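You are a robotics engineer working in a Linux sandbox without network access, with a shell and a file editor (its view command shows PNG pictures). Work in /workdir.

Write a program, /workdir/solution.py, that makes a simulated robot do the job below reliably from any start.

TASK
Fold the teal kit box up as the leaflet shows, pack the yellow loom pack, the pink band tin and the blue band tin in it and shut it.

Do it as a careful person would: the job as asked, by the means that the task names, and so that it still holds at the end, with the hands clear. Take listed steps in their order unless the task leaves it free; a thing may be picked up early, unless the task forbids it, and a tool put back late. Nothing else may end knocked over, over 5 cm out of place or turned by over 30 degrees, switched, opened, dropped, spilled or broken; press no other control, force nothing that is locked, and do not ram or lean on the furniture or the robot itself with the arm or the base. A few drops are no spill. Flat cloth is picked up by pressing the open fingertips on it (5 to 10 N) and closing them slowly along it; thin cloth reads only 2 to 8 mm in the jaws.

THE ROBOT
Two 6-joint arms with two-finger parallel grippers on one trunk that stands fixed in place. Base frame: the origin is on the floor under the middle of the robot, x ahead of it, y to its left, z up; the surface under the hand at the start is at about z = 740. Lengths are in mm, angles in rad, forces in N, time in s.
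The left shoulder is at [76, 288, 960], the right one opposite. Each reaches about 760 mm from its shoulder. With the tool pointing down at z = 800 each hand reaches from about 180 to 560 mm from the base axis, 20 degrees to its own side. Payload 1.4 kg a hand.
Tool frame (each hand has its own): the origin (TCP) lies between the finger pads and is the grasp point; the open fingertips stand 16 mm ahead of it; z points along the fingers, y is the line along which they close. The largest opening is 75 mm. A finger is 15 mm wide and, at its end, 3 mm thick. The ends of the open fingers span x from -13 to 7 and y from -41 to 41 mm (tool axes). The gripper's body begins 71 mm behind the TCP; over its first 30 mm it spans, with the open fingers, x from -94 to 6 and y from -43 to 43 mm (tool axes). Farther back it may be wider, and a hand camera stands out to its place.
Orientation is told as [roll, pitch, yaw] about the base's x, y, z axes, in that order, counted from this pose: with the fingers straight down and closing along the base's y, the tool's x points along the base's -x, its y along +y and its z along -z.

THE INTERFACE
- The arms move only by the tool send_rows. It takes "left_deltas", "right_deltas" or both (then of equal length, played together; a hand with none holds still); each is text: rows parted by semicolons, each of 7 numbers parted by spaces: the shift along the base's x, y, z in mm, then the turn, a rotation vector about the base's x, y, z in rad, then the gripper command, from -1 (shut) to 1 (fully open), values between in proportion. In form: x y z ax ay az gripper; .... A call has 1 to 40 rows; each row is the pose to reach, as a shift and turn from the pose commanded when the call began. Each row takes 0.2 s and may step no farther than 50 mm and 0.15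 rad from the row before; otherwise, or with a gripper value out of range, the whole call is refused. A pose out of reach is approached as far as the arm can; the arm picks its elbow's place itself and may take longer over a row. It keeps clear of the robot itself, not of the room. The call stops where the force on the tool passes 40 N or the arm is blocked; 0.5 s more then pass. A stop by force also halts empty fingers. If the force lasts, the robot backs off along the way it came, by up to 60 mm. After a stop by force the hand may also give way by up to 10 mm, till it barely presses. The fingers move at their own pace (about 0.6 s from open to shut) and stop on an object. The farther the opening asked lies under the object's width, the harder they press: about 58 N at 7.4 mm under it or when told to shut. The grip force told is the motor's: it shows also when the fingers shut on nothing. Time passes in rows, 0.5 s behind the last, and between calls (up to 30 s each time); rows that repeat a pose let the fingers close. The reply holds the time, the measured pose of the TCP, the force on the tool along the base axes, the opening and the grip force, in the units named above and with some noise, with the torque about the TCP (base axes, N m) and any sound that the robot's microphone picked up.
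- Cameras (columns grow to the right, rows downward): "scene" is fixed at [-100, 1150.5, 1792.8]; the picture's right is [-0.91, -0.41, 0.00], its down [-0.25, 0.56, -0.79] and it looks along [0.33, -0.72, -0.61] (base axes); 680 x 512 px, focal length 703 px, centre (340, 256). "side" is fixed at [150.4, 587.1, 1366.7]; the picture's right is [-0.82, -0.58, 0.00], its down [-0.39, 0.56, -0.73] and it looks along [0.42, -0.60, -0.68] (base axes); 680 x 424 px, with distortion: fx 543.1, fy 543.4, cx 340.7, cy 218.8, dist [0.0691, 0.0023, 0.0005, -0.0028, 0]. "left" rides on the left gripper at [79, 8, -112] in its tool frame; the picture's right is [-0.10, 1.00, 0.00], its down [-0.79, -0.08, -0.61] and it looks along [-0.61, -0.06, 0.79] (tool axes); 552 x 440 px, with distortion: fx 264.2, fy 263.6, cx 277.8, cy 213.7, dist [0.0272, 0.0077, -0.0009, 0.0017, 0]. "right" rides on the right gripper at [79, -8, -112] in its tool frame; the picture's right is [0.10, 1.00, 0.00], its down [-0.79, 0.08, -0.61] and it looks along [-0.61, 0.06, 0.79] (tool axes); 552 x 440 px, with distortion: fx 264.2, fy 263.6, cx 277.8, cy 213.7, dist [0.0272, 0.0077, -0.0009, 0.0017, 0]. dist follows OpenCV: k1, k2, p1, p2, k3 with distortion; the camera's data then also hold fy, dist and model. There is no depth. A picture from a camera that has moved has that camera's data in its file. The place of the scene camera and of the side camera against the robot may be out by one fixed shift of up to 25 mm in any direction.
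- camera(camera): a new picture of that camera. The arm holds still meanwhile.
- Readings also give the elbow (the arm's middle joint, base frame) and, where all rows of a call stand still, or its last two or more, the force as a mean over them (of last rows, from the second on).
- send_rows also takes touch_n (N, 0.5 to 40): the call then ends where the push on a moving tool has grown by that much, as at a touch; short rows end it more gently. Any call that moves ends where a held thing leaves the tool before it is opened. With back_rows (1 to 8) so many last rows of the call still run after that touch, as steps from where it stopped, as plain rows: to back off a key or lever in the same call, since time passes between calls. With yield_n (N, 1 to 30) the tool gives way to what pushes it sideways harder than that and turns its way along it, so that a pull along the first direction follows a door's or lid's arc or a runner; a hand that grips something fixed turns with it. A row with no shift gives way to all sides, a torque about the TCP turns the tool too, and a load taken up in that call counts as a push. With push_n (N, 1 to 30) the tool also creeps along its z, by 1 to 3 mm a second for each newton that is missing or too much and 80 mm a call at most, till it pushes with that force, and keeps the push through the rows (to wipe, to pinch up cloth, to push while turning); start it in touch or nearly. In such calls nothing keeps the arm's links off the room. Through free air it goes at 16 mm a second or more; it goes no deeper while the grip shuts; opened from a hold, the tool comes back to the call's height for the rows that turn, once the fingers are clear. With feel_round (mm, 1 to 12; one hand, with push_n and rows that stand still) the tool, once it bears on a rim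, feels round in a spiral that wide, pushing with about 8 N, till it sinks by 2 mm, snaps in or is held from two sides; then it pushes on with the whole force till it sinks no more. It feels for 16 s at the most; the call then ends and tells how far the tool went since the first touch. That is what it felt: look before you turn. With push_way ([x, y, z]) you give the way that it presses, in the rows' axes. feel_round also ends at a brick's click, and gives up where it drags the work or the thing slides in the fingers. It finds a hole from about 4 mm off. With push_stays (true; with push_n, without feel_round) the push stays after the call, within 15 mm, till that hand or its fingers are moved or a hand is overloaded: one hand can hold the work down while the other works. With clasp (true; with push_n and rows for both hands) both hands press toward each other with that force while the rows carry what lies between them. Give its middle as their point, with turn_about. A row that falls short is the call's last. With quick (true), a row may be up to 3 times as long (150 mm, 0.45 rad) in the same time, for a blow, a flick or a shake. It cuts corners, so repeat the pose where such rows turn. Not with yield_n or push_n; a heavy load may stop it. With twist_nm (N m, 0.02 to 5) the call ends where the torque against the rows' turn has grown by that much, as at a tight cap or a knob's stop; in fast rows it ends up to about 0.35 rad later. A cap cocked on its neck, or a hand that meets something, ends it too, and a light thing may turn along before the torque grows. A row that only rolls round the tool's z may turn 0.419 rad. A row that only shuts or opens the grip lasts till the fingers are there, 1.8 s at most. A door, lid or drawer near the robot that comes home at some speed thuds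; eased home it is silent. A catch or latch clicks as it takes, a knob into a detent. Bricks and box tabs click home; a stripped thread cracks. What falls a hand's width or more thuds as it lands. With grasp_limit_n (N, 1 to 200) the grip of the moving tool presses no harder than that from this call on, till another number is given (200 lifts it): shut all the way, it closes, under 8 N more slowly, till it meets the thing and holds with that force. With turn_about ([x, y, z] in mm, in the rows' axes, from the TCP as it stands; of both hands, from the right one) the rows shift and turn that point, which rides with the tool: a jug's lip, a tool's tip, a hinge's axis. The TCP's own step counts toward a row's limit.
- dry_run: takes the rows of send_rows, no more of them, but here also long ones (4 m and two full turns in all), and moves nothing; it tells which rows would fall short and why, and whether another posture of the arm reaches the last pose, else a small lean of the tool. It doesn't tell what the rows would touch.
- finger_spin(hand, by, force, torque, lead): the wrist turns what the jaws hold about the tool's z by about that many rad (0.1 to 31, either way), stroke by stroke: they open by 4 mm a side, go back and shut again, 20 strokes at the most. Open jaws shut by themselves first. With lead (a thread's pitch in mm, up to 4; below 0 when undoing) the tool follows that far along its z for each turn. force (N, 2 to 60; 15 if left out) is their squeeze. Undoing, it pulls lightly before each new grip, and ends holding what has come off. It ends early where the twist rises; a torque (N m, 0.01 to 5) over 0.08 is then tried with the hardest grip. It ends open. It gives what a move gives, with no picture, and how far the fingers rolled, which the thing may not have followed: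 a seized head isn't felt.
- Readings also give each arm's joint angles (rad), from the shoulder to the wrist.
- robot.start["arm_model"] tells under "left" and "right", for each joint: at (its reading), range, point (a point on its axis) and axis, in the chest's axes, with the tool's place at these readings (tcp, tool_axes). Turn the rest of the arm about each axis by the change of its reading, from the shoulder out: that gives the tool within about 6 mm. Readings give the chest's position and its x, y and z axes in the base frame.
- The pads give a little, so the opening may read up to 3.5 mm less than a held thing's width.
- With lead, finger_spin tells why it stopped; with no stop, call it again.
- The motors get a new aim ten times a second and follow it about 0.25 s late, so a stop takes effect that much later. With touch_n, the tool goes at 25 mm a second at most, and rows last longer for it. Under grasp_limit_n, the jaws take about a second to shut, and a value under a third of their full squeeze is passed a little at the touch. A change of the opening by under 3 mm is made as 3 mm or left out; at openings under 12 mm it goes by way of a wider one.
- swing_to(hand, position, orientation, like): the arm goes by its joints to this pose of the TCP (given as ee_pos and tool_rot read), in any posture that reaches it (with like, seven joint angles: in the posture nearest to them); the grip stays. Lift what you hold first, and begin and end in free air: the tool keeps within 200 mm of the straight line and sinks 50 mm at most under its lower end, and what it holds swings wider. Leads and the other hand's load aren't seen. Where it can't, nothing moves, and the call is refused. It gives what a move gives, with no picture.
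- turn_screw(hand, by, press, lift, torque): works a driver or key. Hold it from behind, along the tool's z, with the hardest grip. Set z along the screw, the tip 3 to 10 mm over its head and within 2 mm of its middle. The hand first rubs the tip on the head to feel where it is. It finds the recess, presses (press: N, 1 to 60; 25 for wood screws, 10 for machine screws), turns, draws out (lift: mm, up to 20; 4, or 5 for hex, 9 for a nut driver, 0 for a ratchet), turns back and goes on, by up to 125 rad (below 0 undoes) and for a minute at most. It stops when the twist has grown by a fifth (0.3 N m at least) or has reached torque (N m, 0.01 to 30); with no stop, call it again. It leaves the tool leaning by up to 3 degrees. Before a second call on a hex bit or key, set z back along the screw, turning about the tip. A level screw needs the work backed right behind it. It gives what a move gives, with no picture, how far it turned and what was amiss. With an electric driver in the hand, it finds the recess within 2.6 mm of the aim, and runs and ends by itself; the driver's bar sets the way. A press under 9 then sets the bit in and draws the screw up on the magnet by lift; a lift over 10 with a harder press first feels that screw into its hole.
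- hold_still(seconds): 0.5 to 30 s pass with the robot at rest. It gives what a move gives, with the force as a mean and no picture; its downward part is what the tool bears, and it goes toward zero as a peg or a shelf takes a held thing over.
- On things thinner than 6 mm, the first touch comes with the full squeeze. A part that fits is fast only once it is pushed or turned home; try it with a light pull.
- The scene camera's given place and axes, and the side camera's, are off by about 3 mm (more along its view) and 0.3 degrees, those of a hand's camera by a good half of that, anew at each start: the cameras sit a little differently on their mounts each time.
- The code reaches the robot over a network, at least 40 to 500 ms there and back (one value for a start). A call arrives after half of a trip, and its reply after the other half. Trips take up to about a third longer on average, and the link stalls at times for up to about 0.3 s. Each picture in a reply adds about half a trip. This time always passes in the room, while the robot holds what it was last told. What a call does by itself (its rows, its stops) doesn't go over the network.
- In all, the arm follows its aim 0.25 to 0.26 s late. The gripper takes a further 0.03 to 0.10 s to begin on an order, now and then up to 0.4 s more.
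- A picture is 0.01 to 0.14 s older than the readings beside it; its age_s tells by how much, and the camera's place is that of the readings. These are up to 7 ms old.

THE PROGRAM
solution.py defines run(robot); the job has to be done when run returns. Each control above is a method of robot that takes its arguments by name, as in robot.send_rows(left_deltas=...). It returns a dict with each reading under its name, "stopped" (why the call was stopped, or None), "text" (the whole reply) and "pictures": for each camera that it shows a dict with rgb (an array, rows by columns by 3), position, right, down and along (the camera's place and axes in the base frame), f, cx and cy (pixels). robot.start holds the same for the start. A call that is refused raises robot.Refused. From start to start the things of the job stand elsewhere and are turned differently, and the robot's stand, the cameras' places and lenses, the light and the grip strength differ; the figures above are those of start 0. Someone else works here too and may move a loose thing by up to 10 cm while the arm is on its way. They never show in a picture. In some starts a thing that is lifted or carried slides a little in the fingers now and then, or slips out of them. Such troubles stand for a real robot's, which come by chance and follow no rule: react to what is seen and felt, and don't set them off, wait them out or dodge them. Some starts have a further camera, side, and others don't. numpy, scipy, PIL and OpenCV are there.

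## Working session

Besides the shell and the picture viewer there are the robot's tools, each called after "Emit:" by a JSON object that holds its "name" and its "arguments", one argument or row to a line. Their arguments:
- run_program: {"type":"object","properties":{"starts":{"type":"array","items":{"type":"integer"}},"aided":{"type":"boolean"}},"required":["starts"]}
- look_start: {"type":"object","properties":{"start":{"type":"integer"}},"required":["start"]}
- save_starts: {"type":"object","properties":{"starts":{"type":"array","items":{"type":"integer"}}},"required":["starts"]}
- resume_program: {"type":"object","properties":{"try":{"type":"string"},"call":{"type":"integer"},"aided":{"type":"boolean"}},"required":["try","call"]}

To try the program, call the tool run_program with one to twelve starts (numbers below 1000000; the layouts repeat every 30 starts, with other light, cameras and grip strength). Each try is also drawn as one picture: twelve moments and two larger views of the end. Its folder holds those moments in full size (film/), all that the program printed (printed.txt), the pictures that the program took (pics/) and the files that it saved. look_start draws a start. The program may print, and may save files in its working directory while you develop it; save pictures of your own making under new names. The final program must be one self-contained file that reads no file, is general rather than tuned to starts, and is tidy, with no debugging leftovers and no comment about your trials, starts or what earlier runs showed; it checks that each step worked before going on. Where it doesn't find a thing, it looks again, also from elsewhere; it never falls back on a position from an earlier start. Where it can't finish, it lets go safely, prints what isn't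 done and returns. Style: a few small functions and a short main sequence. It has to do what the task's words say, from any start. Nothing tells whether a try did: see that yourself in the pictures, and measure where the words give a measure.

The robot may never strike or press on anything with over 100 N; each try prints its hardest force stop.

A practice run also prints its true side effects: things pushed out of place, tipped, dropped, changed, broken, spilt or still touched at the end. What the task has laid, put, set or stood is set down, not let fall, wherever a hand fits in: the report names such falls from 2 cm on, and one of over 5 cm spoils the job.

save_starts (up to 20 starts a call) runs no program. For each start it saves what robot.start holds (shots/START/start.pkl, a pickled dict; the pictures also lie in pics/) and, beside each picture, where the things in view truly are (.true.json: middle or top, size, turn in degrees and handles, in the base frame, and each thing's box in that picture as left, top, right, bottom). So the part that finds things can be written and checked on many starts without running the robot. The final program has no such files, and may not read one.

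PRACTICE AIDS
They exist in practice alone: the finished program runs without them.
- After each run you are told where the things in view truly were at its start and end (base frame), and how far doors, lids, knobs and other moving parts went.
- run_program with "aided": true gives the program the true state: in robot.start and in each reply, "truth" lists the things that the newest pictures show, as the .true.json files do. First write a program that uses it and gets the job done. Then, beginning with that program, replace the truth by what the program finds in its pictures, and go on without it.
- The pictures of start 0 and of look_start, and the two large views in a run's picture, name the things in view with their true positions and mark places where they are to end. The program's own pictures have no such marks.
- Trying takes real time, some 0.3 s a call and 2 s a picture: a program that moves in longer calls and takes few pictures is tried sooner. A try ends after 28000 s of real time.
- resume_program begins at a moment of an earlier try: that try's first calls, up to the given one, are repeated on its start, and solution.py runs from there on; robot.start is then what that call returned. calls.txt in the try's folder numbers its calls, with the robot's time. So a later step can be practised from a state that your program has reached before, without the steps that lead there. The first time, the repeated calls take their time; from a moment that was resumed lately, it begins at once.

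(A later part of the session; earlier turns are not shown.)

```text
truly, at the end (base frame, mm): teal kit box middle [398.0, 55.0, 741.0], turned -93.0 degrees; yellow loom pack middle [394.0, 54.0, 752.0], turned 178.0 degrees; teal kit box inside top [402.0, 55.0, 742.0], turned -93.0 degrees; pink band tin middle [399.0, 94.0, 751.0], turned 28.0 degrees; blue band tin middle [398.0, 4.0, 751.0], turned 11.0 degrees; party goods board middle [355.0, -275.0, 744.0], turned -121.0 degrees; teal kit box right wall top middle [394.0, -29.0, 791.0], turned to 92.2 degrees (shut 90.0, open 0.0); teal kit box left wall top middle [402.0, 139.0, 791.0], turned to 94.0 degrees (shut 90.0, open 0.0); teal kit box left front ear middle [373.0, 140.0, 765.0], turned to 89.4 degrees (shut 90.0, open 0.0); teal kit box right outer wall middle [394.0, -31.0, 766.0], turned to 89.5 degrees (shut 90.0, open 0.0); teal kit box right inner wall middle [394.0, -26.0, 767.0], turned to 87.0 degrees (shut 90.0, open 0.0); teal kit box right lid wing middle [393.0, -22.0, 771.0], turned to 90.8 degrees (shut 90.0, open 0.0); teal kit box left outer wall middle [402.0, 141.0, 766.0], turned to 89.5 degrees (shut 90.0, open 0.0); teal kit box left lid wing middle [401.0, 132.0, 771.0], turned to 91.1 degrees (shut 90.0, open 0.0); teal kit box left inner wall middle [402.0, 136.0, 766.0], turned to 85.1 degrees (shut 90.0, open 0.0); teal kit box left back ear middle [431.0, 137.0, 764.0], turned to 89.5 degrees (shut 90.0, open 0.0)
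truly, parts that move: teal kit box right outer wall turns from 90 (shut) to 0 (open) degrees: -0 at the start, -0 to 90.5 on the way, 89.5 at the end; teal kit box right front ear turns from 90 (shut) to 0 (open) degrees: -0 at the start, -0 to 172 on the way, 89.4 at the end; teal kit box right wall top turns from 90 (shut) to 0 (open) degrees: -0 at the start, -0.4 to 94.9 on the way, 92.2 at the end; teal kit box front wall turns from 90 (shut) to 0 (open) degrees: 0 at the start, 0 to 90.5 on the way, 89.3 at the end; teal kit box right inner wall turns from 90 (shut) to 0 (open) degrees: -0 at the start, -0 to 104.8 on the way, 87 at the end; teal kit box right back ear turns from 90 (shut) to 0 (open) degrees: 0 at the start, -41.3 to 172 on the way, 89.4 at the end; teal kit box back wall turns from 90 (shut) to 0 (open) degrees: -0 at the start, -0 to 156.9 on the way, 91.1 at the end; teal kit box left front ear turns from 90 (shut) to 0 (open) degrees: -0 at the start, -0 to 172 on the way, 89.4 at the end
finished

start 49: the program ran to its end; ended at 942 s after 641 calls; force stops 1, the hardest at 40 N; side effects: none; picture: runs/127_start49/film.png
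truly, at the start (base frame, mm): teal kit box middle [334.0, 22.0, 741.0], turned -115.0 degrees; yellow loom pack middle [396.0, -427.0, 758.0], turned 152.0 degrees; teal kit box inside top [338.0, 20.0, 742.0], turned -115.0 degrees; pink band tin middle [467.0, -295.0, 757.0], turned 152.0 degrees; blue band tin middle [431.0, -361.0, 757.0], turned 152.0 degrees; teal kit box right front ear middle [223.0, -43.0, 741.0], turned to -0.0 degrees (shut 90.0, open 0.0); teal kit box front wall middle [266.0, 53.0, 741.0], turned to 0.0 degrees (shut 90.0, open 0.0); teal kit box right outer wall middle [288.0, -79.0, 741.0], turned to -0.0 degrees (shut 90.0, open 0.0); teal kit box right wall top middle [277.0, -104.0, 741.0], turned to -0.0 degrees (shut 90.0, open 0.0); teal kit box right inner wall middle [265.0, -128.0, 741.0], turned to -0.0 degrees (shut 90.0, open 0.0); teal kit box right back ear middle [358.0, -105.0, 741.0], turned to 0.0 degrees (shut 90.0, open 0.0); teal kit box back wall middle [403.0, -10.0, 741.0], turned to -0.0 degrees (shut 90.0, open 0.0); teal kit box left front ear middle [311.0, 149.0, 741.0], turned to -0.0 degrees (shut 90.0, open 0.0); teal kit box left outer wall middle [381.0, 123.0, 741.0], turned to -0.0 degrees (shut 90.0, open 0.0); teal kit box right lid wing middle [433.0, -129.0, 741.0], turned to 0.0 degrees (shut 90.0, open 0.0); teal kit box left wall top middle [392.0, 148.0, 741.0], turned to -0.0 degrees (shut 90.0, open 0.0)
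truly, at the end (base frame, mm): teal kit box middle [398.0, 53.0, 741.0], turned -93.0 degrees; yellow loom pack middle [394.0, 51.0, 752.0], turned 178.0 degrees; teal kit box inside top [402.0, 53.0, 742.0], turned -93.0 degrees; teal kit box right wall top middle [394.0, -31.0, 791.0], turned to 94.8 degrees (shut 90.0, open 0.0); teal kit box left wall top middle [402.0, 136.0, 791.0], turned to 94.9 degrees (shut 90.0, open 0.0); teal kit box left front ear middle [373.0, 138.0, 765.0], turned to 89.4 degrees (shut 90.0, open 0.0); teal kit box right outer wall middle [394.0, -33.0, 766.0], turned to 89.5 degrees (shut 90.0, open 0.0); teal kit box left outer wall middle [402.0, 139.0, 766.0], turned to 89.5 degrees (shut 90.0, open 0.0); teal kit box left inner wall middle [402.0, 134.0, 766.0], turned to 84.2 degrees (shut 90.0, open 0.0); teal kit box right inner wall middle [394.0, -28.0, 766.0], turned to 84.4 degrees (shut 90.0, open 0.0); teal kit box right lid wing middle [394.0, -24.0, 771.0], turned to 92.8 degrees (shut 90.0, open 0.0); teal kit box left lid wing middle [401.0, 128.0, 771.0], turned to 95.5 degrees (shut 90.0, open 0.0); party goods board middle [431.0, -361.0, 744.0], turned 152.0 degrees; teal kit box right back ear middle [423.0, -32.0, 764.0], turned to 89.5 degrees (shut 90.0, open 0.0); teal kit box left back ear middle [431.0, 135.0, 764.0], turned to 89.5 degrees (shut 90.0, open 0.0); teal kit box front wall middle [347.0, 55.0, 766.0], turned to 89.1 degrees (shut 90.0, open 0.0)
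truly, parts that move: teal kit box right front ear turns from 90 (shut) to 0 (open) degrees: -0 at the start, -0 to 172 on the way, 89.4 at the end; teal kit box front wall turns from 90 (shut) to 0 (open) degrees: 0 at the start, 0 to 92 on the way, 89.1 at the end; teal kit box right outer wall turns from 90 (shut) to 0 (open) degrees: -0 at the start, -0 to 90.5 on the way, 89.5 at the end; teal kit box right wall top turns from 90 (shut) to 0 (open) degrees: -0 at the start, -0.3 to 96.9 on the way, 94.8 at the end; teal kit box right inner wall turns from 90 (shut) to 0 (open) degrees: -0 at the start, -0 to 105.8 on the way, 84.4 at the end; teal kit box right back ear turns from 90 (shut) to 0 (open) degrees: 0 at the start, -38 to 167 on the way, 89.5 at the end; teal kit box back wall turns from 90 (shut) to 0 (open) degrees: -0 at the start, -0 to 155.8 on the way, 91.3 at the end; teal kit box left front ear turns from 90 (shut) to 0 (open) degrees: -0 at the start, -0 to 172 on the way, 89.4 at the end
finished
Trying to fold and lock the right side: stopped in row 7 (left hand): the force on the tool passed its limit at 40 N (the readings are from after the 
at make_side:49 roll_side:62

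start 51: the program ran to its end; ended at 475 s after 358 calls; force stops 0; side effects: none; picture: runs/127_start51/film.png
truly, at the start (base frame, mm): teal kit box middle [343.0, 282.0, 741.0], turned -101.0 degrees; yellow loom pack middle [436.0, -39.0, 758.0], turned -41.0 degrees; teal kit box inside top [347.0, 281.0, 742.0], turned -101.0 degrees; pink band tin middle [338.0, -153.0, 757.0], turned -41.0 degrees; blue band tin middle [387.0, -96.0, 757.0], turned -41.0 degrees; teal kit box right outer wall middle [322.0, 173.0, 741.0], turned to -0.0 degrees (shut 90.0, open 0.0); teal kit box right front ear middle [250.0, 193.0, 741.0], turned to -0.0 degrees (shut 90.0, open 0.0); teal kit box right wall top middle [316.0, 146.0, 741.0], turned to -0.0 degrees (shut 90.0, open 0.0); teal kit box front wall middle [269.0, 296.0, 741.0], turned to 0.0 degrees (shut 90.0, open 0.0); teal kit box right back ear middle [396.0, 164.0, 741.0], turned to 0.0 degrees (shut 90.0, open 0.0); teal kit box back wall middle [418.0, 267.0, 741.0], turned to -0.0 degrees (shut 90.0, open 0.0); teal kit box right inner wall middle [311.0, 120.0, 741.0], turned to -0.0 degrees (shut 90.0, open 0.0); teal kit box right lid wing middle [474.0, 158.0, 741.0], turned to 0.0 degrees (shut 90.0, open 0.0); teal kit box left outer wall middle [365.0, 390.0, 741.0], turned to -0.0 degrees (shut 90.0, open 0.0); teal kit box lid middle [491.0, 252.0, 741.0], turned to -0.0 degrees (shut 90.0, open 0.0); teal kit box left front ear middle [291.0, 399.0, 741.0], turned to -0.0 degrees (shut 90.0, open 0.0)
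truly, at the end (base frame, mm): teal kit box middle [362.0, 230.0, 741.0], turned -72.0 degrees; yellow loom pack middle [436.0, -39.0, 758.0], turned -41.0 degrees; teal kit box inside top [366.0, 231.0, 742.0], turned -72.0 degrees; pink band tin middle [338.0, -153.0, 757.0], turned -41.0 degrees; blue band tin middle [387.0, -96.0, 757.0], turned -41.0 degrees; teal kit box left lid wing middle [372.0, 330.0, 843.0], turned to 39.8 degrees (shut 90.0, open 0.0); teal kit box left inner wall middle [310.0, 386.0, 741.0], turned to -0.0 degrees (shut 90.0, open 0.0); party goods board middle [387.0, -96.0, 744.0], turned -41.0 degrees; teal kit box left wall top middle [318.0, 361.0, 741.0], turned to 0.1 degrees (shut 90.0, open 0.0); teal kit box left back ear middle [383.0, 347.0, 764.0], turned to -15.9 degrees (shut 90.0, open 0.0); teal kit box left outer wall middle [327.0, 335.0, 741.0], turned to 0.0 degrees (shut 90.0, open 0.0); teal kit box left front ear middle [265.0, 305.0, 761.0], turned to 34.7 degrees (shut 90.0, open 0.0); teal kit box tuck flap middle [413.0, 247.0, 913.0], turned to 0.1 degrees (shut 90.0, open 0.0); teal kit box right front ear middle [326.0, 107.0, 750.0], turned to 1.3 degrees (shut 90.0, open 0.0); teal kit box right inner wall middle [414.0, 73.0, 741.0], turned to 0.4 degrees (shut 90.0, open 0.0); teal kit box lid middle [412.0, 247.0, 841.0], turned to 0.6 degrees (shut 90.0, open 0.0)
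truly, parts that move: teal kit box right outer wall turns from 90 (shut) to 0 (open) degrees: -0 at the start, -0 to 2.2 on the way, 0 at the end; teal kit box right front ear turns from 90 (shut) to 0 (open) degrees: -0 at the start, -0 to 1.4 on the way, 1.3 at the end; teal kit box right wall top turns from 90 (shut) to 0 (open) degrees: -0 at the start, -0.5 to 1.6 on the way, -0.4 at the end; teal kit box front wall turns from 90 (shut) to 0 (open) degrees: 0 at the start, 0 to 46.5 on the way, 21.1 at the end; teal kit box right back ear turns from 90 (shut) to 0 (open) degrees: 0 at the start, -33.7 to 0 on the way, -15.9 at the end; teal kit box back wall turns from 90 (shut) to 0 (open) degrees: -0 at the start, -0 to 155.7 on the way, 88.7 at the end; teal kit box right inner wall turns from 90 (shut) to 0 (open) degrees: -0 at the start, -0 to 0.5 on the way, 0.4 at the end; teal kit box right lid wing turns from 90 (shut) to 0 (open) degrees: 0 at the start, -12.7 to 0.1 on the way, 0 at the end
NOT DONE fold and lock the right side
Trying to stand the back wall up: the back stands at 78 degrees
at stand_back_wall:36 check:9
Trying to fold and lock the right side: the left hand cannot reach far enough
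at make_side:41 raise_front_wall:121
Trying to fold and lock the right side: the left hand cannot reach far enough
at make_side:41 raise_front_wall:121
Trying to fold and lock the right side: the left hand cannot reach far enough
at make_side:41 raise_front_wall:121
Trying to fold and lock the right side: the left hand cannot reach far enough
at make_side:41 raise_front_wall:121

start 54: the program ran to its end; ended at 482 s after 373 calls; force stops 0; side effects: none; picture: runs/127_start54/film.png
truly, at the start (base frame, mm): teal kit box middle [396.0, 155.0, 741.0], turned -73.0 degrees; yellow loom pack middle [390.0, -260.0, 758.0], turned -168.0 degrees; teal kit box inside top [400.0, 157.0, 742.0], turned -73.0 degrees; pink band tin middle [358.0, -114.0, 757.0], turned -168.0 degrees; blue band tin middle [374.0, -187.0, 757.0], turned -168.0 degrees; party goods board middle [374.0, -187.0, 744.0], turned -168.0 degrees; teal kit box front wall middle [323.0, 134.0, 741.0], turned to 0.0 degrees (shut 90.0, open 0.0); teal kit box left front ear middle [294.0, 235.0, 741.0], turned to -0.0 degrees (shut 90.0, open 0.0); teal kit box left outer wall middle [364.0, 262.0, 741.0], turned to -0.0 degrees (shut 90.0, open 0.0); teal kit box back wall middle [469.0, 177.0, 741.0], turned to -0.0 degrees (shut 90.0, open 0.0); teal kit box left wall top middle [356.0, 288.0, 741.0], turned to -0.0 degrees (shut 90.0, open 0.0); teal kit box right front ear middle [355.0, 33.0, 741.0], turned to -0.0 degrees (shut 90.0, open 0.0); teal kit box left back ear middle [437.0, 278.0, 741.0], turned to 0.0 degrees (shut 90.0, open 0.0); teal kit box right outer wall middle [428.0, 49.0, 741.0], turned to -0.0 degrees (shut 90.0, open 0.0); teal kit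 box left inner wall middle [348.0, 313.0, 741.0], turned to -0.0 degrees (shut 90.0, open 0.0); teal kit box right wall top middle [436.0, 23.0, 741.0], turned to -0.0 degrees (shut 90.0, open 0.0)
truly, at the end (base frame, mm): teal kit box middle [409.0, 154.0, 741.0], turned -78.0 degrees; yellow loom pack middle [390.0, -260.0, 758.0], turned -168.0 degrees; teal kit box inside top [413.0, 155.0, 742.0], turned -78.0 degrees; pink band tin middle [358.0, -114.0, 757.0], turned -168.0 degrees; blue band tin middle [374.0, -187.0, 757.0], turned -168.0 degrees; party goods board middle [374.0, -187.0, 744.0], turned -168.0 degrees; teal kit box left front ear middle [329.0, 241.0, 766.0], turned to 34.6 degrees (shut 90.0, open 0.0); teal kit box left inner wall middle [374.0, 316.0, 742.0], turned to 0.5 degrees (shut 90.0, open 0.0); teal kit box left lid wing middle [457.0, 258.0, 842.0], turned to 39.2 degrees (shut 90.0, open 0.0); teal kit box left wall top middle [380.0, 290.0, 741.0], turned to 0.7 degrees (shut 90.0, open 0.0); teal kit box left outer wall middle [386.0, 263.0, 741.0], turned to 0.0 degrees (shut 90.0, open 0.0); teal kit box left back ear middle [448.0, 270.0, 762.0], turned to -14.1 degrees (shut 90.0, open 0.0); teal kit box right inner wall middle [431.0, 48.0, 796.0], turned to 58.8 degrees (shut 90.0, open 0.0); teal kit box right wall top middle [435.0, 32.0, 776.0], turned to 34.4 degrees (shut 90.0, open 0.0); teal kit box right front ear middle [375.0, 60.0, 773.0], turned to 84.7 degrees (shut 90.0, open 0.0); teal kit box tuck flap middle [506.0, 175.0, 906.0], turned to 0.1 degrees (shut 90.0, open 0.0)
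truly, parts that move: teal kit box front wall turns from 90 (shut) to 0 (open) degrees: 0 at the start, 0 to 88.7 on the way, 43.4 at the end; teal kit box left front ear turns from 90 (shut) to 0 (open) degrees: -0 at the start, -0.1 to 84.5 on the way, 34.6 at the end; teal kit box left outer wall turns from 90 (shut) to 0 (open) degrees: -0 at the start, -0 to 3.1 on the way, 0 at the end; teal kit box back wall turns from 90 (shut) to 0 (open) degrees: -0 at the start, -0 to 156.2 on the way, 73 at the end; teal kit box left wall top turns from 90 (shut) to 0 (open) degrees: -0 at the start, -0 to 0.7 on the way, 0.7 at the end; teal kit box right front ear turns from 90 (shut) to 0 (open) degrees: -0 at the start, -0 to 172 on the way, 84.7 at the end; teal kit box left back ear turns from 90 (shut) to 0 (open) degrees: 0 at the start, -36.3 to 0 on the way, -14.1 at the end; teal kit box right outer wall turns from 90 (shut) to 0 (open) degrees: -0 at the start, -0.7 to 90.6 on the way, 40.3 at the end
NOT DONE fold and lock the right side
Trying to fold and lock the right side: the tabs of a side wall did not click
at make_side:50 lock_side:92
Trying to fold and lock the right side: the front wall is not between the fingers
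at make_side:41 raise_front_wall:124 clamp:90
Trying to fold and lock the right side: the front wall is not between the fingers
at make_side:41 raise_front_wall:124 clamp:90
Trying to fold and lock the right side: the box is not seen clearly
at look:46

start 55: the program ran to its end; ended at 780 s after 583 calls; force stops 0; side effects: none; picture: runs/127_start55/film.png
truly, at the start (base frame, mm): teal kit box middle [395.0, 170.0, 741.0], turned -123.0 degrees; yellow loom pack middle [384.0, -311.0, 758.0], turned 134.0 degrees; teal kit box inside top [399.0, 168.0, 742.0], turned -123.0 degrees; pink band tin middle [492.0, -206.0, 757.0], turned 134.0 degrees; blue band tin middle [438.0, -258.0, 757.0], turned 134.0 degrees; teal kit box right front ear middle [276.0, 123.0, 741.0], turned to -0.0 degrees (shut 90.0, open 0.0); teal kit box right outer wall middle [335.0, 77.0, 741.0], turned to -0.0 degrees (shut 90.0, open 0.0); teal kit box right wall top middle [320.0, 55.0, 741.0], turned to -0.0 degrees (shut 90.0, open 0.0); teal kit box right inner wall middle [305.0, 32.0, 741.0], turned to -0.0 degrees (shut 90.0, open 0.0); teal kit box front wall middle [332.0, 212.0, 741.0], turned to 0.0 degrees (shut 90.0, open 0.0); teal kit box right back ear middle [400.0, 42.0, 741.0], turned to 0.0 degrees (shut 90.0, open 0.0); teal kit box back wall middle [459.0, 129.0, 741.0], turned to -0.0 degrees (shut 90.0, open 0.0); teal kit box left front ear middle [391.0, 299.0, 741.0], turned to -0.0 degrees (shut 90.0, open 0.0); teal kit box right lid wing middle [471.0, 7.0, 741.0], turned to 0.0 degrees (shut 90.0, open 0.0); teal kit box left outer wall middle [456.0, 263.0, 741.0], turned to -0.0 degrees (shut 90.0, open 0.0); teal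 kit box lid middle [522.0, 88.0, 741.0], turned to -0.0 degrees (shut 90.0, open 0.0)
truly, at the end (base frame, mm): teal kit box middle [394.0, 57.0, 741.0], turned -93.0 degrees; yellow loom pack middle [385.0, 56.0, 752.0], turned 178.0 degrees; pink band tin middle [392.0, 99.0, 751.0], turned -107.0 degrees; blue band tin middle [391.0, 6.0, 751.0], turned -108.0 degrees; party goods board middle [438.0, -258.0, 744.0], turned 134.0 degrees; teal kit box right wall top middle [390.0, -26.0, 791.0], turned to 94.1 degrees (shut 90.0, open 0.0); teal kit box left wall top middle [398.0, 141.0, 791.0], turned to 95.5 degrees (shut 90.0, open 0.0); teal kit box left front ear middle [369.0, 142.0, 765.0], turned to 89.4 degrees (shut 90.0, open 0.0); teal kit box right front ear middle [360.0, -25.0, 765.0], turned to 89.4 degrees (shut 90.0, open 0.0); teal kit box right outer wall middle [389.0, -29.0, 766.0], turned to 89.5 degrees (shut 90.0, open 0.0); teal kit box left outer wall middle [398.0, 143.0, 766.0], turned to 89.5 degrees (shut 90.0, open 0.0); teal kit box right lid wing middle [389.0, -20.0, 771.0], turned to 91.3 degrees (shut 90.0, open 0.0); teal kit box right inner wall middle [390.0, -23.0, 766.0], turned to 85.1 degrees (shut 90.0, open 0.0); teal kit box left lid wing middle [397.0, 134.0, 771.0], turned to 93.0 degrees (shut 90.0, open 0.0); teal kit box left inner wall middle [398.0, 138.0, 766.0], turned to 83.7 degrees (shut 90.0, open 0.0); teal kit box right back ear middle [418.0, -28.0, 764.0], turned to 89.5 degrees (shut 90.0, open 0.0)
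truly, parts that move: teal kit box right front ear turns from 90 (shut) to 0 (open) degrees: -0 at the start, -0 to 172 on the way, 89.4 at the end; teal kit box right outer wall turns from 90 (shut) to 0 (open) degrees: -0 at the start, -0 to 90.6 on the way, 89.5 at the end; teal kit box right wall top turns from 90 (shut) to 0 (open) degrees: -0 at the start, -0.4 to 96.9 on the way, 94.1 at the end; teal kit box right inner wall turns from 90 (shut) to 0 (open) degrees: -0 at the start, -0 to 103.5 on the way, 85.1 at the end; teal kit box front wall turns from 90 (shut) to 0 (open) degrees: 0 at the start, 0 to 90.5 on the way, 89.2 at the end; teal kit box right back ear turns from 90 (shut) to 0 (open) degrees: 0 at the start, -39.8 to 172 on the way, 89.5 at the end; teal kit box back wall turns from 90 (shut) to 0 (open) degrees: -0 at the start, -0 to 156.7 on the way, 91.2 at the end; teal kit box left front ear turns from 90 (shut) to 0 (open) degrees: -0 at the start, -0 to 172 on the way, 89.4 at the end
finished
```

```bash
cd /workdir; cat dev/lg.py; python3 dev/lg.py 127 47 | sed -E 's/ +/ /g' | cut -c1-5000 | tail -c 2500; echo; python3 dev/lg.py 127 34 | sed -E 's/ +/ /g' | tail -c 2600
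```

```text
"""python3 dev/lg.py run [start] [pattern] : condensed logs"""
import sys,glob,re
for d in sorted(glob.glob(f'/workdir/runs/{sys.argv[1]}_start'+(sys.argv[2] if len(sys.argv)>2 and sys.argv[2]!='-' else '*'))):
    print('==',d.split('_')[-1]);out=[]
    for l in open(d+'/log.txt'):
        if l.startswith('Traceback'): break
        if len(sys.argv)>3 and not re.search(sys.argv[3],l): continue
        l=re.sub(r' (tilt 0|[lr](wt=9[45]|iw=8[45]|ow=(89|90)|[fb]e=(89|90))|fw=(89|90))(?= |$)','',l.strip());l=re.sub(r'\[ *(-?\d+)\. +(-?\d+)\. +-?0\.\]',r'\1,\2',l).replace('-0','0').replace('box ','').replace(' {}','').replace("'",'')
        out.append(l)
    print(' | '.join(out))
== start47
[0] #0 | calibrated -1 9 2.6 | calibrated 1 9 2.3 | agreeing 350 [63] -5,6 1 | still [ 1. 0.2 0. ] | [63] #1 | yell 0.89 pink 0.7 blue 0.61 [68] #2 | agreeing 340 [79] -1,0 0 | agreeing 266 {bw: 36} [130] -3,-1 0 bw=36 llw=47 | [130] #3 | agreeing 189 {fw: 21} [173] 0,-1 0 bw=28 fw=22 lfe=46 llw=36 | [173] #4 | agreeing 288 {bw: 94} [206] -2,1 0 bw=94 fw=21 lbe=-23 lfe=34 llw=38 | [206] #5 | agreeing 209 [225] -1,-2 0 bw=91 fw=88 lbe=-23 lfe=35 llw=38 | agreeing 192 {rbe: 79} [238] 0,-1 0 bw=78 fw=88 lbe=-23 lfe=35 llw=38 | [244] > roll_side 1 | ! 260 heard: click | [263] 0,-2 0 lfe=35 | [263] > lock_side 1 | [272] 0,-2 0 bw=88 lbe=-23 lfe=35 llw=38 | [272] #6 | agreeing 245 [279] -3,-1 0 lfe=35 llw=38 | agreeing 306 [290] -2,0 0 bw=88 llw=38 | agreeing 267 {lbe: 130} [303] 1,-1 0 bw=88 l=-6 llw=56 | [309] > roll_side -1 | ! 325 heard: click | [328] -1,-2 1 llw=83 | [328] > lock_side -1 | [337] -1,-2 1 bw=89 l=-6 llw=83 | [337] #7 | [337] > crease_wing -1 | [346] -1,-2 1 bw=90 llw=95 | [346] #8 | agreeing 372 [353] 0,-2 0 l=-4 llw=94 | [367] > crease_wing 1 | [376] -2,2 0 bw=90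 llw=94 rlw=94 | [376] #9 | agreeing 263 {l: -48} [389] 1,1 0 bw=89 l=-45 rlw=94 tf=73 | [389] #10 | agreeing 258 [392] 1,1 0 bw=89 l=-45 rlw=94 tf=73 | [392] > take yellow loom pack | yell 0.6 yell 0.89 yell 0.6 yell 0.88 yell 0.6 yell 0.89 yell 0.6 yell 0.89 Trying to pack the yellow loom pack: the yellow loom pack is not seen clearly | at pack:75 take:108 | agreeing 374 [431] -1,1 0 bw=89 l=-45 llw=94 rlw=94 tf=73 | agreeing 260 [442] 1,0 0 bw=89 l=-45 rlw=94 tf=73 | [442] > take yellow loom pack | yell 0.6 yell 0.89 yell 0.6 yell 0.88 yell 0.6 yell 0.89 yell 0.6 yell 0.89 Trying to pack the yellow loom pack: the yellow loom pack is not seen clearly | at pack:75 take:108 | agreeing 378 [481] -1,0 0 bw=89 l=-45 llw=94 rlw=94 tf=73 | agreeing 265 [492] 1,0 0 bw=89 l=-45 rlw=94 tf=73 | [492] > take yellow loom pack | yell 0.6 yell 0.89 yell 0.6 yell 0.89 yell 0.6 yell 0.88 yell 0.6 yell 0.89 Trying to pack the yellow loom pack: the yellow loom pack is not seen clearly | at pack:75 take:108 | agreeing 378 [531] -2,1 0 bw=89 l=-45 llw=94 rlw=94 tf=73 | agreeing 256 [542] 0,0 0 bw=89 l=-45 rlw=94 tf=73 | [542] > take yellow loom pack | yell 0.6 yell 0.89 yell 0.6 yell 0.89 yell 0.6 yell 0.9 yell 0.6 yell 0.89 Trying to pack the yellow loom pack: the yellow loom pack is not seen clearly | at pack:75 take:108 | Not done: pack the yellow loom pack

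4 riw=87 rwt=92 | [276] > lock_side 1 | [285] -2,-3 0 bw=88 fw=88 lbe=-22 lfe=34 llw=38 rwt=92 | [285] #6 | agreeing 254 [292] 0,0 0 lbe=-22 lfe=34 llw=38 rwt=92 | agreeing 288 [303] 2,-1 0 bw=88 llw=38 riw=87 rwt=92 | agreeing 263 {lbe: 142} [316] 0,0 0 bw=88 l=-4 llw=63 riw=87 rwt=92 | [322] > roll_side -1 | ! 338 heard: click | [341] 1,1 0 llw=85 lwt=96 riw=87 rwt=92 | [341] > lock_side -1 | [350] 1,1 0 bw=89 l=-4 llw=85 lwt=96 riw=87 rwt=92 | [350] #7 | [350] > crease_wing -1 | [359] 1,1 0 bw=90 llw=95 lwt=96 riw=87 rwt=92 | [359] #8 | agreeing 400 [366] 0,-1 0 l=-3 llw=95 lwt=96 riw=87 rwt=92 | [380] > crease_wing 1 | [389] 0,1 0 bw=90 llw=95 lwt=96 rlw=93 rwt=92 | [389] #9 | agreeing 283 {l: -47} [402] 2,2 0 bw=89 l=-44 lwt=96 riw=87 rlw=93 rwt=92 tf=72 | [402] #10 | agreeing 300 [405] 2,1 0 bw=89 l=-44 lwt=96 riw=87 rlw=93 rwt=92 tf=72 | [405] > take yellow loom pack | yell 0.87 [420] > put yellow loom pack | agreeing 239 [423] 0,2 0 bw=89 l=-44 lwt=96 riw=87 rwt=92 | agreeing 181 [436] -1,0 0 bw=89 l=-44 llw=95 lwt=96 riw=87 rlw=93 rwt=92 tf=72 | yell 0.78 in at [-3.5 -2.3] -178 [436] #11 | agreeing 276 [439] 1,1 0 bw=89 l=-44 lwt=96 riw=87 rlw=93 rwt=92 tf=72 | [439] > take pink band tin | pink 0.64 [454] > put pink band tin | agreeing 96 [457] 1,1 0 bw=89 l=-44 llw=95 lwt=96 rwt=92 tf=72 | agreeing 189 [470] 0,-1 0 bw=89 l=-44 llw=94 lwt=96 riw=87 rlw=93 rwt=92 tf=72 | pink 0.59 in at [-46.4 -2.3] 88 [470] #12 | agreeing 266 [473] 0,0 0 bw=89 l=-44 llw=94 riw=87 rlw=93 rwt=92 tf=72 | [473] > take blue band tin | blue 0.61 [488] > put blue band tin | agreeing 150 [491] 2,3 -1 bw=89 l=-44 lwt=96 riw=87 rlw=93 rwt=92 tf=72 | agreeing 182 [504] 1,1 0 bw=89 l=-44 llw=94 lwt=96 riw=87 rlw=93 rwt=92 tf=72 | blue 0.66 in at [45.2 3. ] 88 [504] #13 | agreeing 402 [509]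 -1,2 0 llw=94 lwt=96 riw=87 rlw=93 rwt=92 | agreeing 193 [520] 1,0 0 bw=89 llw=94 lwt=96 rlw=93 rwt=92 | agreeing 267 {l: 45} [555] -1,-1 0 bw=91 l=91 lwt=96 riw=87 rlw=93 rwt=92 tf=88 | Trying to shut the lid: the lid stands at 45 degrees | at close:90 check:9 | agreeing 401 {l: 83} [566] -1,-1 0 bw=91 l=91 llw=95 lwt=96 rwt=92 tf=88 | agreeing 285 {l: 84} [579] 1,1 0 bw=91 l=91 lwt=96 riw=87 rlw=93 rwt=92 tf=88 | agreeing 408 {l: 47} [590] -1,-1 0 bw=91 l=91 llw=95 lwt=96 rwt=92 tf=88 | Trying to shut the lid: the lid stands at 47 degrees | at close:92 check:9 | agreeing 403 {l: 83} [601] -1,-1 0 bw=91 l=91 llw=95 lwt=96 rwt=92 tf=88 | agreeing 256 {l: 84} [614] 1,2 0 bw=91 l=91 lwt=96 riw=87 rlw=93 rwt=92 tf=88 | agreeing 406 {l: 84} [625] -1,-1 0 bw=91 l=91 llw=95 lwt=96 rwt=92 tf=88
```

```bash
cd /workdir && python3 dev/lg.py 127 51 | sed -E 's/ +/ /g' | cut -c1-3000; python3 dev/lg.py 127 54 | sed -E 's/ +/ /g' | cut -c1-3500; cat dev/tr.py dev/pm.py
```

```text
== start51
[0] #0 | calibrated -1 9 2.2 | calibrated 1 9 1.6 | agreeing 339 [63] -2,-1 0 | still [1.6 1.1 0. ] | [63] #1 | yell 0.79 pink 0.66 blue 0.61 [68] #2 | agreeing 332 [79] 0,0 0 | agreeing 333 [90] 1,0 -1 | agreeing 278 {bw: 34} [141] 0,0 0 bw=33 llw=47 | [141] #3 | agreeing 186 {fw: 24} [184] 8,2 -1 bw=24 fw=21 lfe=46 llw=38 | [184] #4 | agreeing 202 {bw: 78} [207] 1,1 -1 bw=79 fw=21 lfe=46 llw=47 | Trying to stand the back wall up: the back stands at 78 degrees | at stand_back_wall:36 check:9 | agreeing 204 {bw: 78} [218] 3,1 -1 bw=79 fw=21 lfe=46 llw=47 | agreeing 240 {bw: 91} [251] 1,1 -1 bw=90 fw=21 lbe=-16 lfe=35 llw=40 | [251] #5 | Trying to fold and lock the right side: the left hand cannot reach far enough | at make_side:41 raise_front_wall:121 | agreeing 232 {row: 0} [272] 2,0 -1 bw=90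 fw=21 lbe=-16 lfe=35 llw=40 | Trying to fold and lock the right side: the left hand cannot reach far enough | at make_side:41 raise_front_wall:121 | agreeing 213 {row: 0} [301] 2,0 -1 bw=89 fw=21 lbe=-16 lfe=35 llw=40 | Trying to fold and lock the right side: the left hand cannot reach far enough | at make_side:41 raise_front_wall:121 | agreeing 199 {row: 0} [330] 0,1 0 bw=89 fw=21 lbe=-16 lfe=35 llw=40 | Trying to fold and lock the right side: the left hand cannot reach far enough | at make_side:41 raise_front_wall:121 | Not done: fold and lock the right side
== start54
[0] #0 | calibrated -1 9 1.3 | calibrated 1 9 1.2 | agreeing 352 [63] -5,0 1 | still [0.5 0. 0. ] | [63] #1 | yell 0.86 pink 0.66 blue 0.57 [68] #2 | agreeing 337 [79] 0,1 0 | agreeing 277 {bw: 35} [130] -2,-1 0 bw=34 llw=47 | [130] #3 | agreeing 177 {fw: 25} [173] 5,3 -1 bw=26 fw=21 lfe=45 llw=37 | [173] #4 | agreeing 237 {bw: 88} [200] -3,4 -1 bw=88 fw=21 lbe=-17 lfe=34 llw=39 | [200] #5 | agreeing 229 [219] -3,-3 0 bw=86 fw=88 lbe=-17 lfe=34 llw=39 | agreeing 174 {rbe: 85} [232] 1,-1 0 bw=80 fw=88 lbe=-17 lfe=34 llw=39 | [238] > roll_side 1 | [257] [-2. -3. 2.] 0 tilt 1 fw=88 lfe=34 rbe=88 riw=68 row=64 rwt=40 | [257] > lock_side 1 | Trying to fold and lock the right side: the tabs of a side wall did not click | at make_side:50 lock_side:92 | agreeing 139 {row: 73} [290] -6,1 0 bw=89 fw=50 l=3 lbe=-14 lfe=34 llw=39 | Trying to fold and lock the right side: the front wall is not between the fingers | at make_side:41 raise_front_wall:124 clamp:90 | agreeing 178 {row: 80} [325] -3,1 0 bw=88 l=3 lbe=-14 lfe=35 llw=39 rfe=91 | Trying to fold and lock the right side: the front wall is not between the fingers | at make_side:41 raise_front_wall:124 clamp:90 | agreeing 78 {row: 80} [360] -50,14 -20 bw=73 fw=43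 lfe=35 llw=39 rfe=85 riw=59 | agreeing 49 {row: 80} [363] -50,14 -20 bw=73 fw=43 lbe=-14 lfe=35 llw=39 | Trying to fold and lock the right side: the is not seen clearly | at look:46 | Not done: fold and lock the right side
"""python3 dev/tr.py run start from to : aims and tips in the box frame"""
import os,sys;os.environ['FAKE']='1';sys.path.insert(0,'/workdir/dev')
from h import *
run,st,a,b=map(int,sys.argv[1:5]);last={}
for n in range(a,b+1):
    try: d,_,tr=load((run,n,st))
    except FileNotFoundError: continue
    g=Dev.__new__(Dev);vars(g).update(d)
    for s in NAME:
        k=g.arms[s].command.tobytes()
        if last.get(s)!=k: print(n,NAME[s][0],'aim',g.aim(s)[:3,3],'at',g.tip(s)[:3,3],'F',felt(g,s),'w',g.arms[s].opening)
        last[s]=k
"""python3 dev/pm.py run:start:call ... : the picture of that camera call (or the next one); run:start:fN a film frame"""
import sys,os;sys.path.insert(0,'/workdir/dev')
from util import *
ims=[]
for a in sys.argv[1:]:
    r,s,n=a.split(':');d=glob.glob(f'/workdir/runs/{r}_start{s}')[0]
    if n[0]=='f':
        im=cv2.imread(sorted(glob.glob(d+'/film/*.png'))[int(n[1:])])[:,:,::-1];ims.append(cv2.resize(im,(int(340*im.shape[1]/im.shape[0]),340),interpolation=cv2.INTER_AREA));continue
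    fs=[f for f in sorted(glob.glob(d+'/pics/*.png'),key=lambda f:int(f.split('/')[-1].split('_')[0])) if not f.split('/')[-1].startswith('000')]
    calls=[int(l.split()[0].rstrip(':.')) for l in open(d+'/calls.txt') if 'camera' in l]
    calls=calls[-len(fs):];fs=fs[-len(calls):]
    i=[i for i,c in enumerate(calls) if c>=int(n)];i=i[0] if i else -1;f=fs[i];p=loadpic(f);im=p['rgb']
    if p['f']<300: im=im[::-1,::-1][100:].copy()
    else:
        c=proj(p,camT(p),np.array(eval(os.environ.get('C','[390,130,790.]'))));dd=np.linalg.norm(p['position']-[345,20,770]);r_=int(p['f']/dd*float(os.environ.get('R',290)))
        im=cv2.resize(cv2.getRectSubPix(im,(2*r_,int(2*r_*340/552)),tuple(map(float,c))),(552,340),interpolation=cv2.INTER_CUBIC)
    cv2.putText(im,f'{s} {calls[i]}',(3,14),0,.5,(255,255,0),1);ims.append(im)
montage(ims,min(3,len(ims)),'/workdir/pics/a.png',float(os.environ.get('F',.75)))
```

```bash
cd /workdir && python3 dev/tr.py 127 54 200 258 | sed -E 's/ +/ /g'; echo; python3 dev/tr.py 127 48 228 262 | sed -E 's/ +/ /g' | tail -14; python3 dev/pm.py 127:54:232 127:54:257 127:54:290 127:47:394 127:34:555 127:34:590
```

```text
200 l aim [ 87.2 -27.9 165. ] at [ 86.5 -27.8 164.8] F [ 0.1 -0. 0.4] w 0.0
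200 r aim [ 239.9 -105. 170. ] at [ 240.2 -105.1 168.6] F [ 0.1 -0.1 0.8] w 64.3
202 l aim [190. -25. 110.] at [190.6 -23.3 109.6] F [0. 0.1 0.6] w 36.0
204 r aim [56. 9. 16.5] at [55.7 10.4 17.8] F [ 0.2 -0.3 0. ] w 43.2
206 r aim [56. 9. 4.5] at [56.8 6.9 4.5] F [ -0.2 0.9 -15.4] w 43.2
208 l aim [ 55.2 -93.6 9.9] at [ 55.6 -94.6 10.4] F [-1.9 1.6 -3.8] w 36.0
210 l aim [ 53.2 -33.1 35. ] at [ 51.2 -36.2 37.6] F [-0.7 3.1 -2.5] w 36.0
212 l aim [ 52. -51. 36.] at [ 49.6 -43.4 37.6] F [ 1.4 -1.2 1.3] w 1.4
214 l aim [ 52. -51. 36.] at [ 51.7 -45.6 35.9] F [ 0.7 -0.5 -13.7] w 1.4
216 r aim [56. -7.7 68.1] at [56.7 -8.6 68. ] F [-0. 0.4 0. ] w 43.2
218 r aim [ 68.1 -50.9 165. ] at [ 67.7 -51. 165.8] F [-0.2 0.3 -0.2] w 0.0
221 r aim [104. 105. 14.] at [103.6 104.8 15.5] F [-0.2 0.3 -0.2] w 0.0
223 r aim [103. 20. 10.] at [105.5 23.6 10. ] F [-0.9 0.3 -0.7] w 0.0
225 r aim [52. 26. 9.] at [52.9 25.2 10.6] F [-0.9 1.1 -1.7] w 0.0
227 r aim [47. 38. 9.] at [48.9 41.9 12.9] F [-0.6 1.2 -1. ] w 0.0
229 r aim [65. 0. 65.] at [66.3 -1.1 63. ] F [ 0.3 -0.3 0.4] w 0.0
231 r aim [ 67.7 -51.4 165. ] at [ 66.8 -51.4 164.2] F [0. 0.1 0.4] w 0.0
234 r aim [112. -95. 22.] at [111.1 -95.3 21.7] F [0.3 0.2 0.1] w 0.0
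236 r aim [ 42. -36. 22.] at [ 42.7 -38.2 23. ] F [-1.7 -1.7 -1.3] w 0.0
238 r aim [ 70. -15. 75.] at [ 68.8 -16.5 74.8] F [0.2 0.3 0. ] w 0.0
240 r aim [205. -4. 12.] at [203.9 -4.8 12.2] F [ 0.6 -0.4 0. ] w 0.0
242 l aim [ 49.3 -62.7 45.3] at [ 49.4 -59.4 45.8] F [ 0.2 -0.5 0.7] w 1.4
244 r aim [178. -4. 12.] at [181.9 -3.3 9.7] F [-1. 0.1 -0.3] w 0.0
246 l aim [ 46. -62.7 36. ] at [ 47.8 -61.4 35.9] F [ -0.9 -0.1 -15.9] w 1.4
248 r aim [95.2 -4. 81.4] at [90.9 -5.9 83.3] F [-0.1 -0.3 0.2] w 0.0
250 r aim [75.9 -4. 22.3] at [75.6 -6.8 20. ] F [ 0.3 0.1 -1. ] w 23.8
252 r aim [81.7 -4. 22. ] at [83.3 -7.6 19.5] F [-0.3 0.6 -1.8] w 5.4
254 r aim [84. -4. 22.] at [81.9 -3.2 27.2] F [ 1.3 1.5 -4.1] w 9.5
256 r aim [84. -4. 68.9] at [85.3 -5.1 66.9] F [ 0.1 -0. 0.5] w 26.2

234 l aim [ 53.2 -33.1 35. ] at [ 49.8 -33.6 39.1] F [-0.9 3.5 -3. ] w 36.5
236 l aim [ 52. -51. 36.] at [ 49. -48.8 38.1] F [ 0.9 -0.1 0.1] w 1.1
238 l aim [ 52. -51. 36.] at [ 50.9 -51. 35.4] F [ 1.1 -0.1 -13.7] w 1.5
240 r aim [56. -7.7 68.1] at [57.4 -9.1 68. ] F [-0.2 0.5 -0.3] w 43.3
242 r aim [ 72. -45.1 165. ] at [ 72.5 -45.2 165.6] F [-0.1 0.3 -0.3] w 0.0
245 r aim [104. 105. 14.] at [104.5 104.7 14.4] F [-0.3 0.2 -0.4] w 0.0
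247 r aim [103. 20. 10.] at [104.7 21.8 10.9] F [-0.1 -0.7 -0.1] w 0.0
249 r aim [52. 26. 9.] at [52.1 24.2 9.4] F [-1. 1.1 -1.9] w 0.0
251 r aim [47. 38. 9.] at [47.5 40.7 11.4] F [-0.5 1.3 -0.6] w 0.0
253 r aim [65. 0. 65.] at [65. -1.7 65. ] F [-0.5 0.8 -0.9] w 0.0
255 r aim [ 72.7 -44. 165. ] at [ 74.2 -45.8 164.9] F [ 0. 0.1 -0.5] w 0.0
258 r aim [112. -95. 22.] at [111.9 -94.7 22.8] F [-0.3 0. -0.6] w 0.0
260 r aim [ 42. -36. 22.] at [ 41.4 -40. 22.5] F [-1.5 -1. -1.7] w 0.0
262 r aim [ 70. -15. 75.] at [ 69.3 -15. 74.3] F [ 0.3 -0. 0.4] w 0.0
```

View /workdir/pics/a.png

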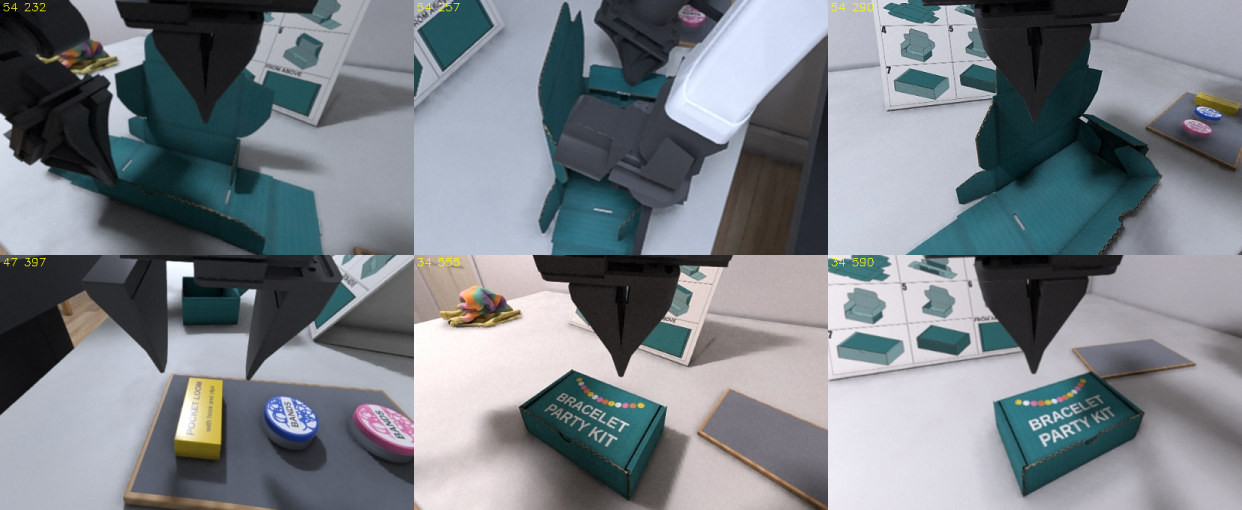

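```bash
cd /workdir && sed -n 58,190p src/b_see.py
```

```text
# ---------------------------------------------------------------- seeing the box

class View:
    """A picture with its camera. `card` is 1 on teal, -1 on the light table and 0 where unsure."""

    def __init__(self, picture):
        self.rgb = picture["rgb"].astype(np.float32)
        axes = np.array([picture["right"], picture["down"], picture["along"]]).T
        self.pose = pose(Rotation.from_matrix(axes).as_rotvec(), picture["position"])
        self.focal = np.array([picture["f"], picture.get("fy", picture["f"])])
        self.centre = np.array([picture["cx"], picture["cy"]])
        self.lens = picture.get("dist", np.zeros(5))
        smooth = cv2.GaussianBlur(self.rgb, (0, 0), 0.8) + 6
        cyan = smooth[..., 1:].mean(2)
        self.teal = (cyan - smooth[..., 0]) / (cyan + smooth[..., 0])
        light = np.clip((smooth[..., 0] - 70) / 25, 0, 1)
        self.card = np.clip((self.teal - 0.15) / 0.08, -light, 1)

    def project(self, points, camera=None):
        local = apply(inv(self.pose if camera is None else camera), points)
        depth = np.maximum(local[..., 2], 1)
        x, y = np.clip(local[..., 0] / depth, -3, 3), np.clip(local[..., 1] / depth, -3, 3)
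        k1, k2, p1, p2, k3 = self.lens
        r = x * x + y * y
        gain = 1 + r * (k1 + r * (k2 + r * k3))
        return np.stack([x * gain + 2 * p1 * x * y + p2 * (r + 2 * x * x),
                         y * gain + 2 * p2 * x * y + p1 * (r + 2 * y * y)], -1) * self.focal + self.centre


def pick(image, pixels, outside=0.0):
    return map_coordinates(image, [pixels[..., 1], pixels[..., 0]], order=1, cval=outside)


def beyond(name, folds):
    """Whether a panel moves with one of these folds."""
    return name is not None and (name in folds or beyond(PANELS[name][0], folds))


def outline(view, box, folds, without=()):
    """The box's silhouette: for each point its panel, its place on that, its pixel and normal."""
    shown = np.array([not beyond(name, without) for name in PANELS])
    frames = box @ panel_frames(folds)
    point, along, outward = SAMPLES[:, 0], SAMPLES[:, 1], SAMPLES[:, 2]
    at, ahead, outside, above = (view.project(placed(frames, OWNER, point + d)) for d in (0, along, outward, (0, 0, 1)))
    normal = (ahead - at)[:, ::-1] * (1, -1)
    normal /= norm(normal, axis=1)[:, None] + 1e-9
    normal *= np.sign(((outside - at) * normal).sum(1))[:, None]
    face = np.sign(((above - at) * normal).sum(1))[:, None] * CARD / 2
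    mask = np.zeros(view.card.shape, np.uint8)
    for index in np.flatnonzero(shown):
        cv2.fillPoly(mask, [np.int32(at[OWNER == index] * 8)], 1, shift=3)
    at = at + face * (above - at)
    keep = np.all([pick(mask, at + d * normal, 1) == 0 for d in (2.5, 5)], 0) & shown[OWNER]
    return OWNER[keep], (point + face * (0, 0, 1))[keep], at[keep], normal[keep]


def agreement(view, box, folds):
    """How many points of the silhouette have card inside and table outside, less those reversed."""
    _, _, at, normal = outline(view, box, folds)
    return (pick(view.card, at - 3 * normal) - pick(view.card, at + 3 * normal)).sum() / 2


def search(view, box, folds, reach, turn, without=()):
    """The best pose of the box on the table within so many mm and degrees of the given one."""
    while reach > 3:
        owner, points, at, normal = outline(view, box, folds, without)
        if len(owner) < 20:
            break
        some = np.linspace(0, len(owner) - 1, 150).astype(int)
        points = placed(panel_frames(folds), owner[some], points[some])
        count = 21 if reach > 40 else 9
        gap = 2 * reach / (count - 1) * view.focal[0] / norm(view.pose[:3, 3] - box[:3, 3])
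        card = cv2.GaussianBlur(view.card, (0, 0), max(gap / 2.5, 1))
        steps = np.linspace(-reach, reach, count)
        ways = np.array([(x, y, 0) for x in steps for y in steps])
        best = []
        for angle in np.linspace(-turn, turn, count):
            pixels = view.project(apply(box @ rz(angle), points) + ways[:, None])
            across = normal[some] * max(gap * 0.6, 2.5)
            score = (pick(card, pixels - across) - pick(card, pixels + across)).sum(1)
            best.append((score.max(), angle, ways[score.argmax()]))
        _, angle, way = max(best, key=lambda each: each[0])
        box = shift(*way) @ box @ rz(angle)
        reach, turn = reach * 2.5 / (count - 1), turn * 3 / (count - 1)
    return box


def edges(view, at, normal, span):
    """Where the picture changes from card to table within `span` pixels of each point."""
    steps = np.arange(-span - 3, span + 3.1, 0.5)
    line = at[:, None] + steps[:, None] * normal[:, None]
    teal, red = pick(view.teal, line, np.nan), pick(view.rgb[..., 0], line, np.nan)
    valid = (teal[:, :-12] - teal[:, 12:] > 0.15) & (red[:, 12:] > red[:, :-12] * 1.6 + 10) & (red[:, 12:] > 70)
    strength = np.nan_to_num(valid * (red[:, 7:-5] - red[:, 5:-7]))
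    best = strength.argmax(1)
    ramp = np.take_along_axis(red, best[:, None] + np.arange(13), 1)
    low, high = ramp[:, :2].mean(1)[:, None], ramp[:, -2:].mean(1)[:, None]
    offset = steps[best] + 6.05 - 0.5 * np.clip((ramp - low) / (high - low + 1e-6), 0, 1).sum(1)
    return at + np.nan_to_num(offset)[:, None] * normal, (strength.max(1) > 8) & np.isfinite(offset)


def refine(view, box, folds, loose=(), camera_spread=(0.004, 1.2), box_spread=20.0):
    """Fits the camera's pose, the box's pose and the loose folds to the edges in the picture.
    Returns them with the number of edge points that agree."""
    spread = np.r_[np.repeat(camera_spread, 3), box_spread, box_spread, box_spread / 2, [15] * len(loose)]
    start, scaled, agreeing = view.pose, np.zeros(len(spread)), 0

    def state(scaled):
        x = scaled * spread
        angles = {**folds, **{name: folds.get(name, 0) + d for name, d in zip(loose, x[9:])}}
        return start @ pose(x[:3], x[3:6]), box @ shift(x[6], x[7]) @ rz(x[8]), angles

    for span in (12, 7, 4, 2):
        view.pose, *shape = state(scaled)
        owner, points, at, normal = outline(view, *shape)
        target, found = edges(view, at, normal, span)
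        if found.sum() < 25:
            agreeing = 0
            break
        owner, points, target, normal = owner[found], points[found], target[found], normal[found]

        def misfit(scaled):
            camera, place, angles = state(scaled)
            pixels = view.project(placed(place @ panel_frames(angles), owner, points), camera)
            off, soft = ((pixels - target) * normal).sum(1), max(span / 5, 0.5)
            return np.r_[np.sign(off) * np.sqrt(np.log1p((off / soft) ** 2)) * 0.4, scaled]

        fit = least_squares(misfit, scaled, method="lm", max_nfev=12 * len(scaled))
        scaled, agreeing = fit.x, int((np.abs(fit.fun[:len(owner)]) < 0.55).sum())
    view.pose = start
    return (*state(scaled), agreeing)
```

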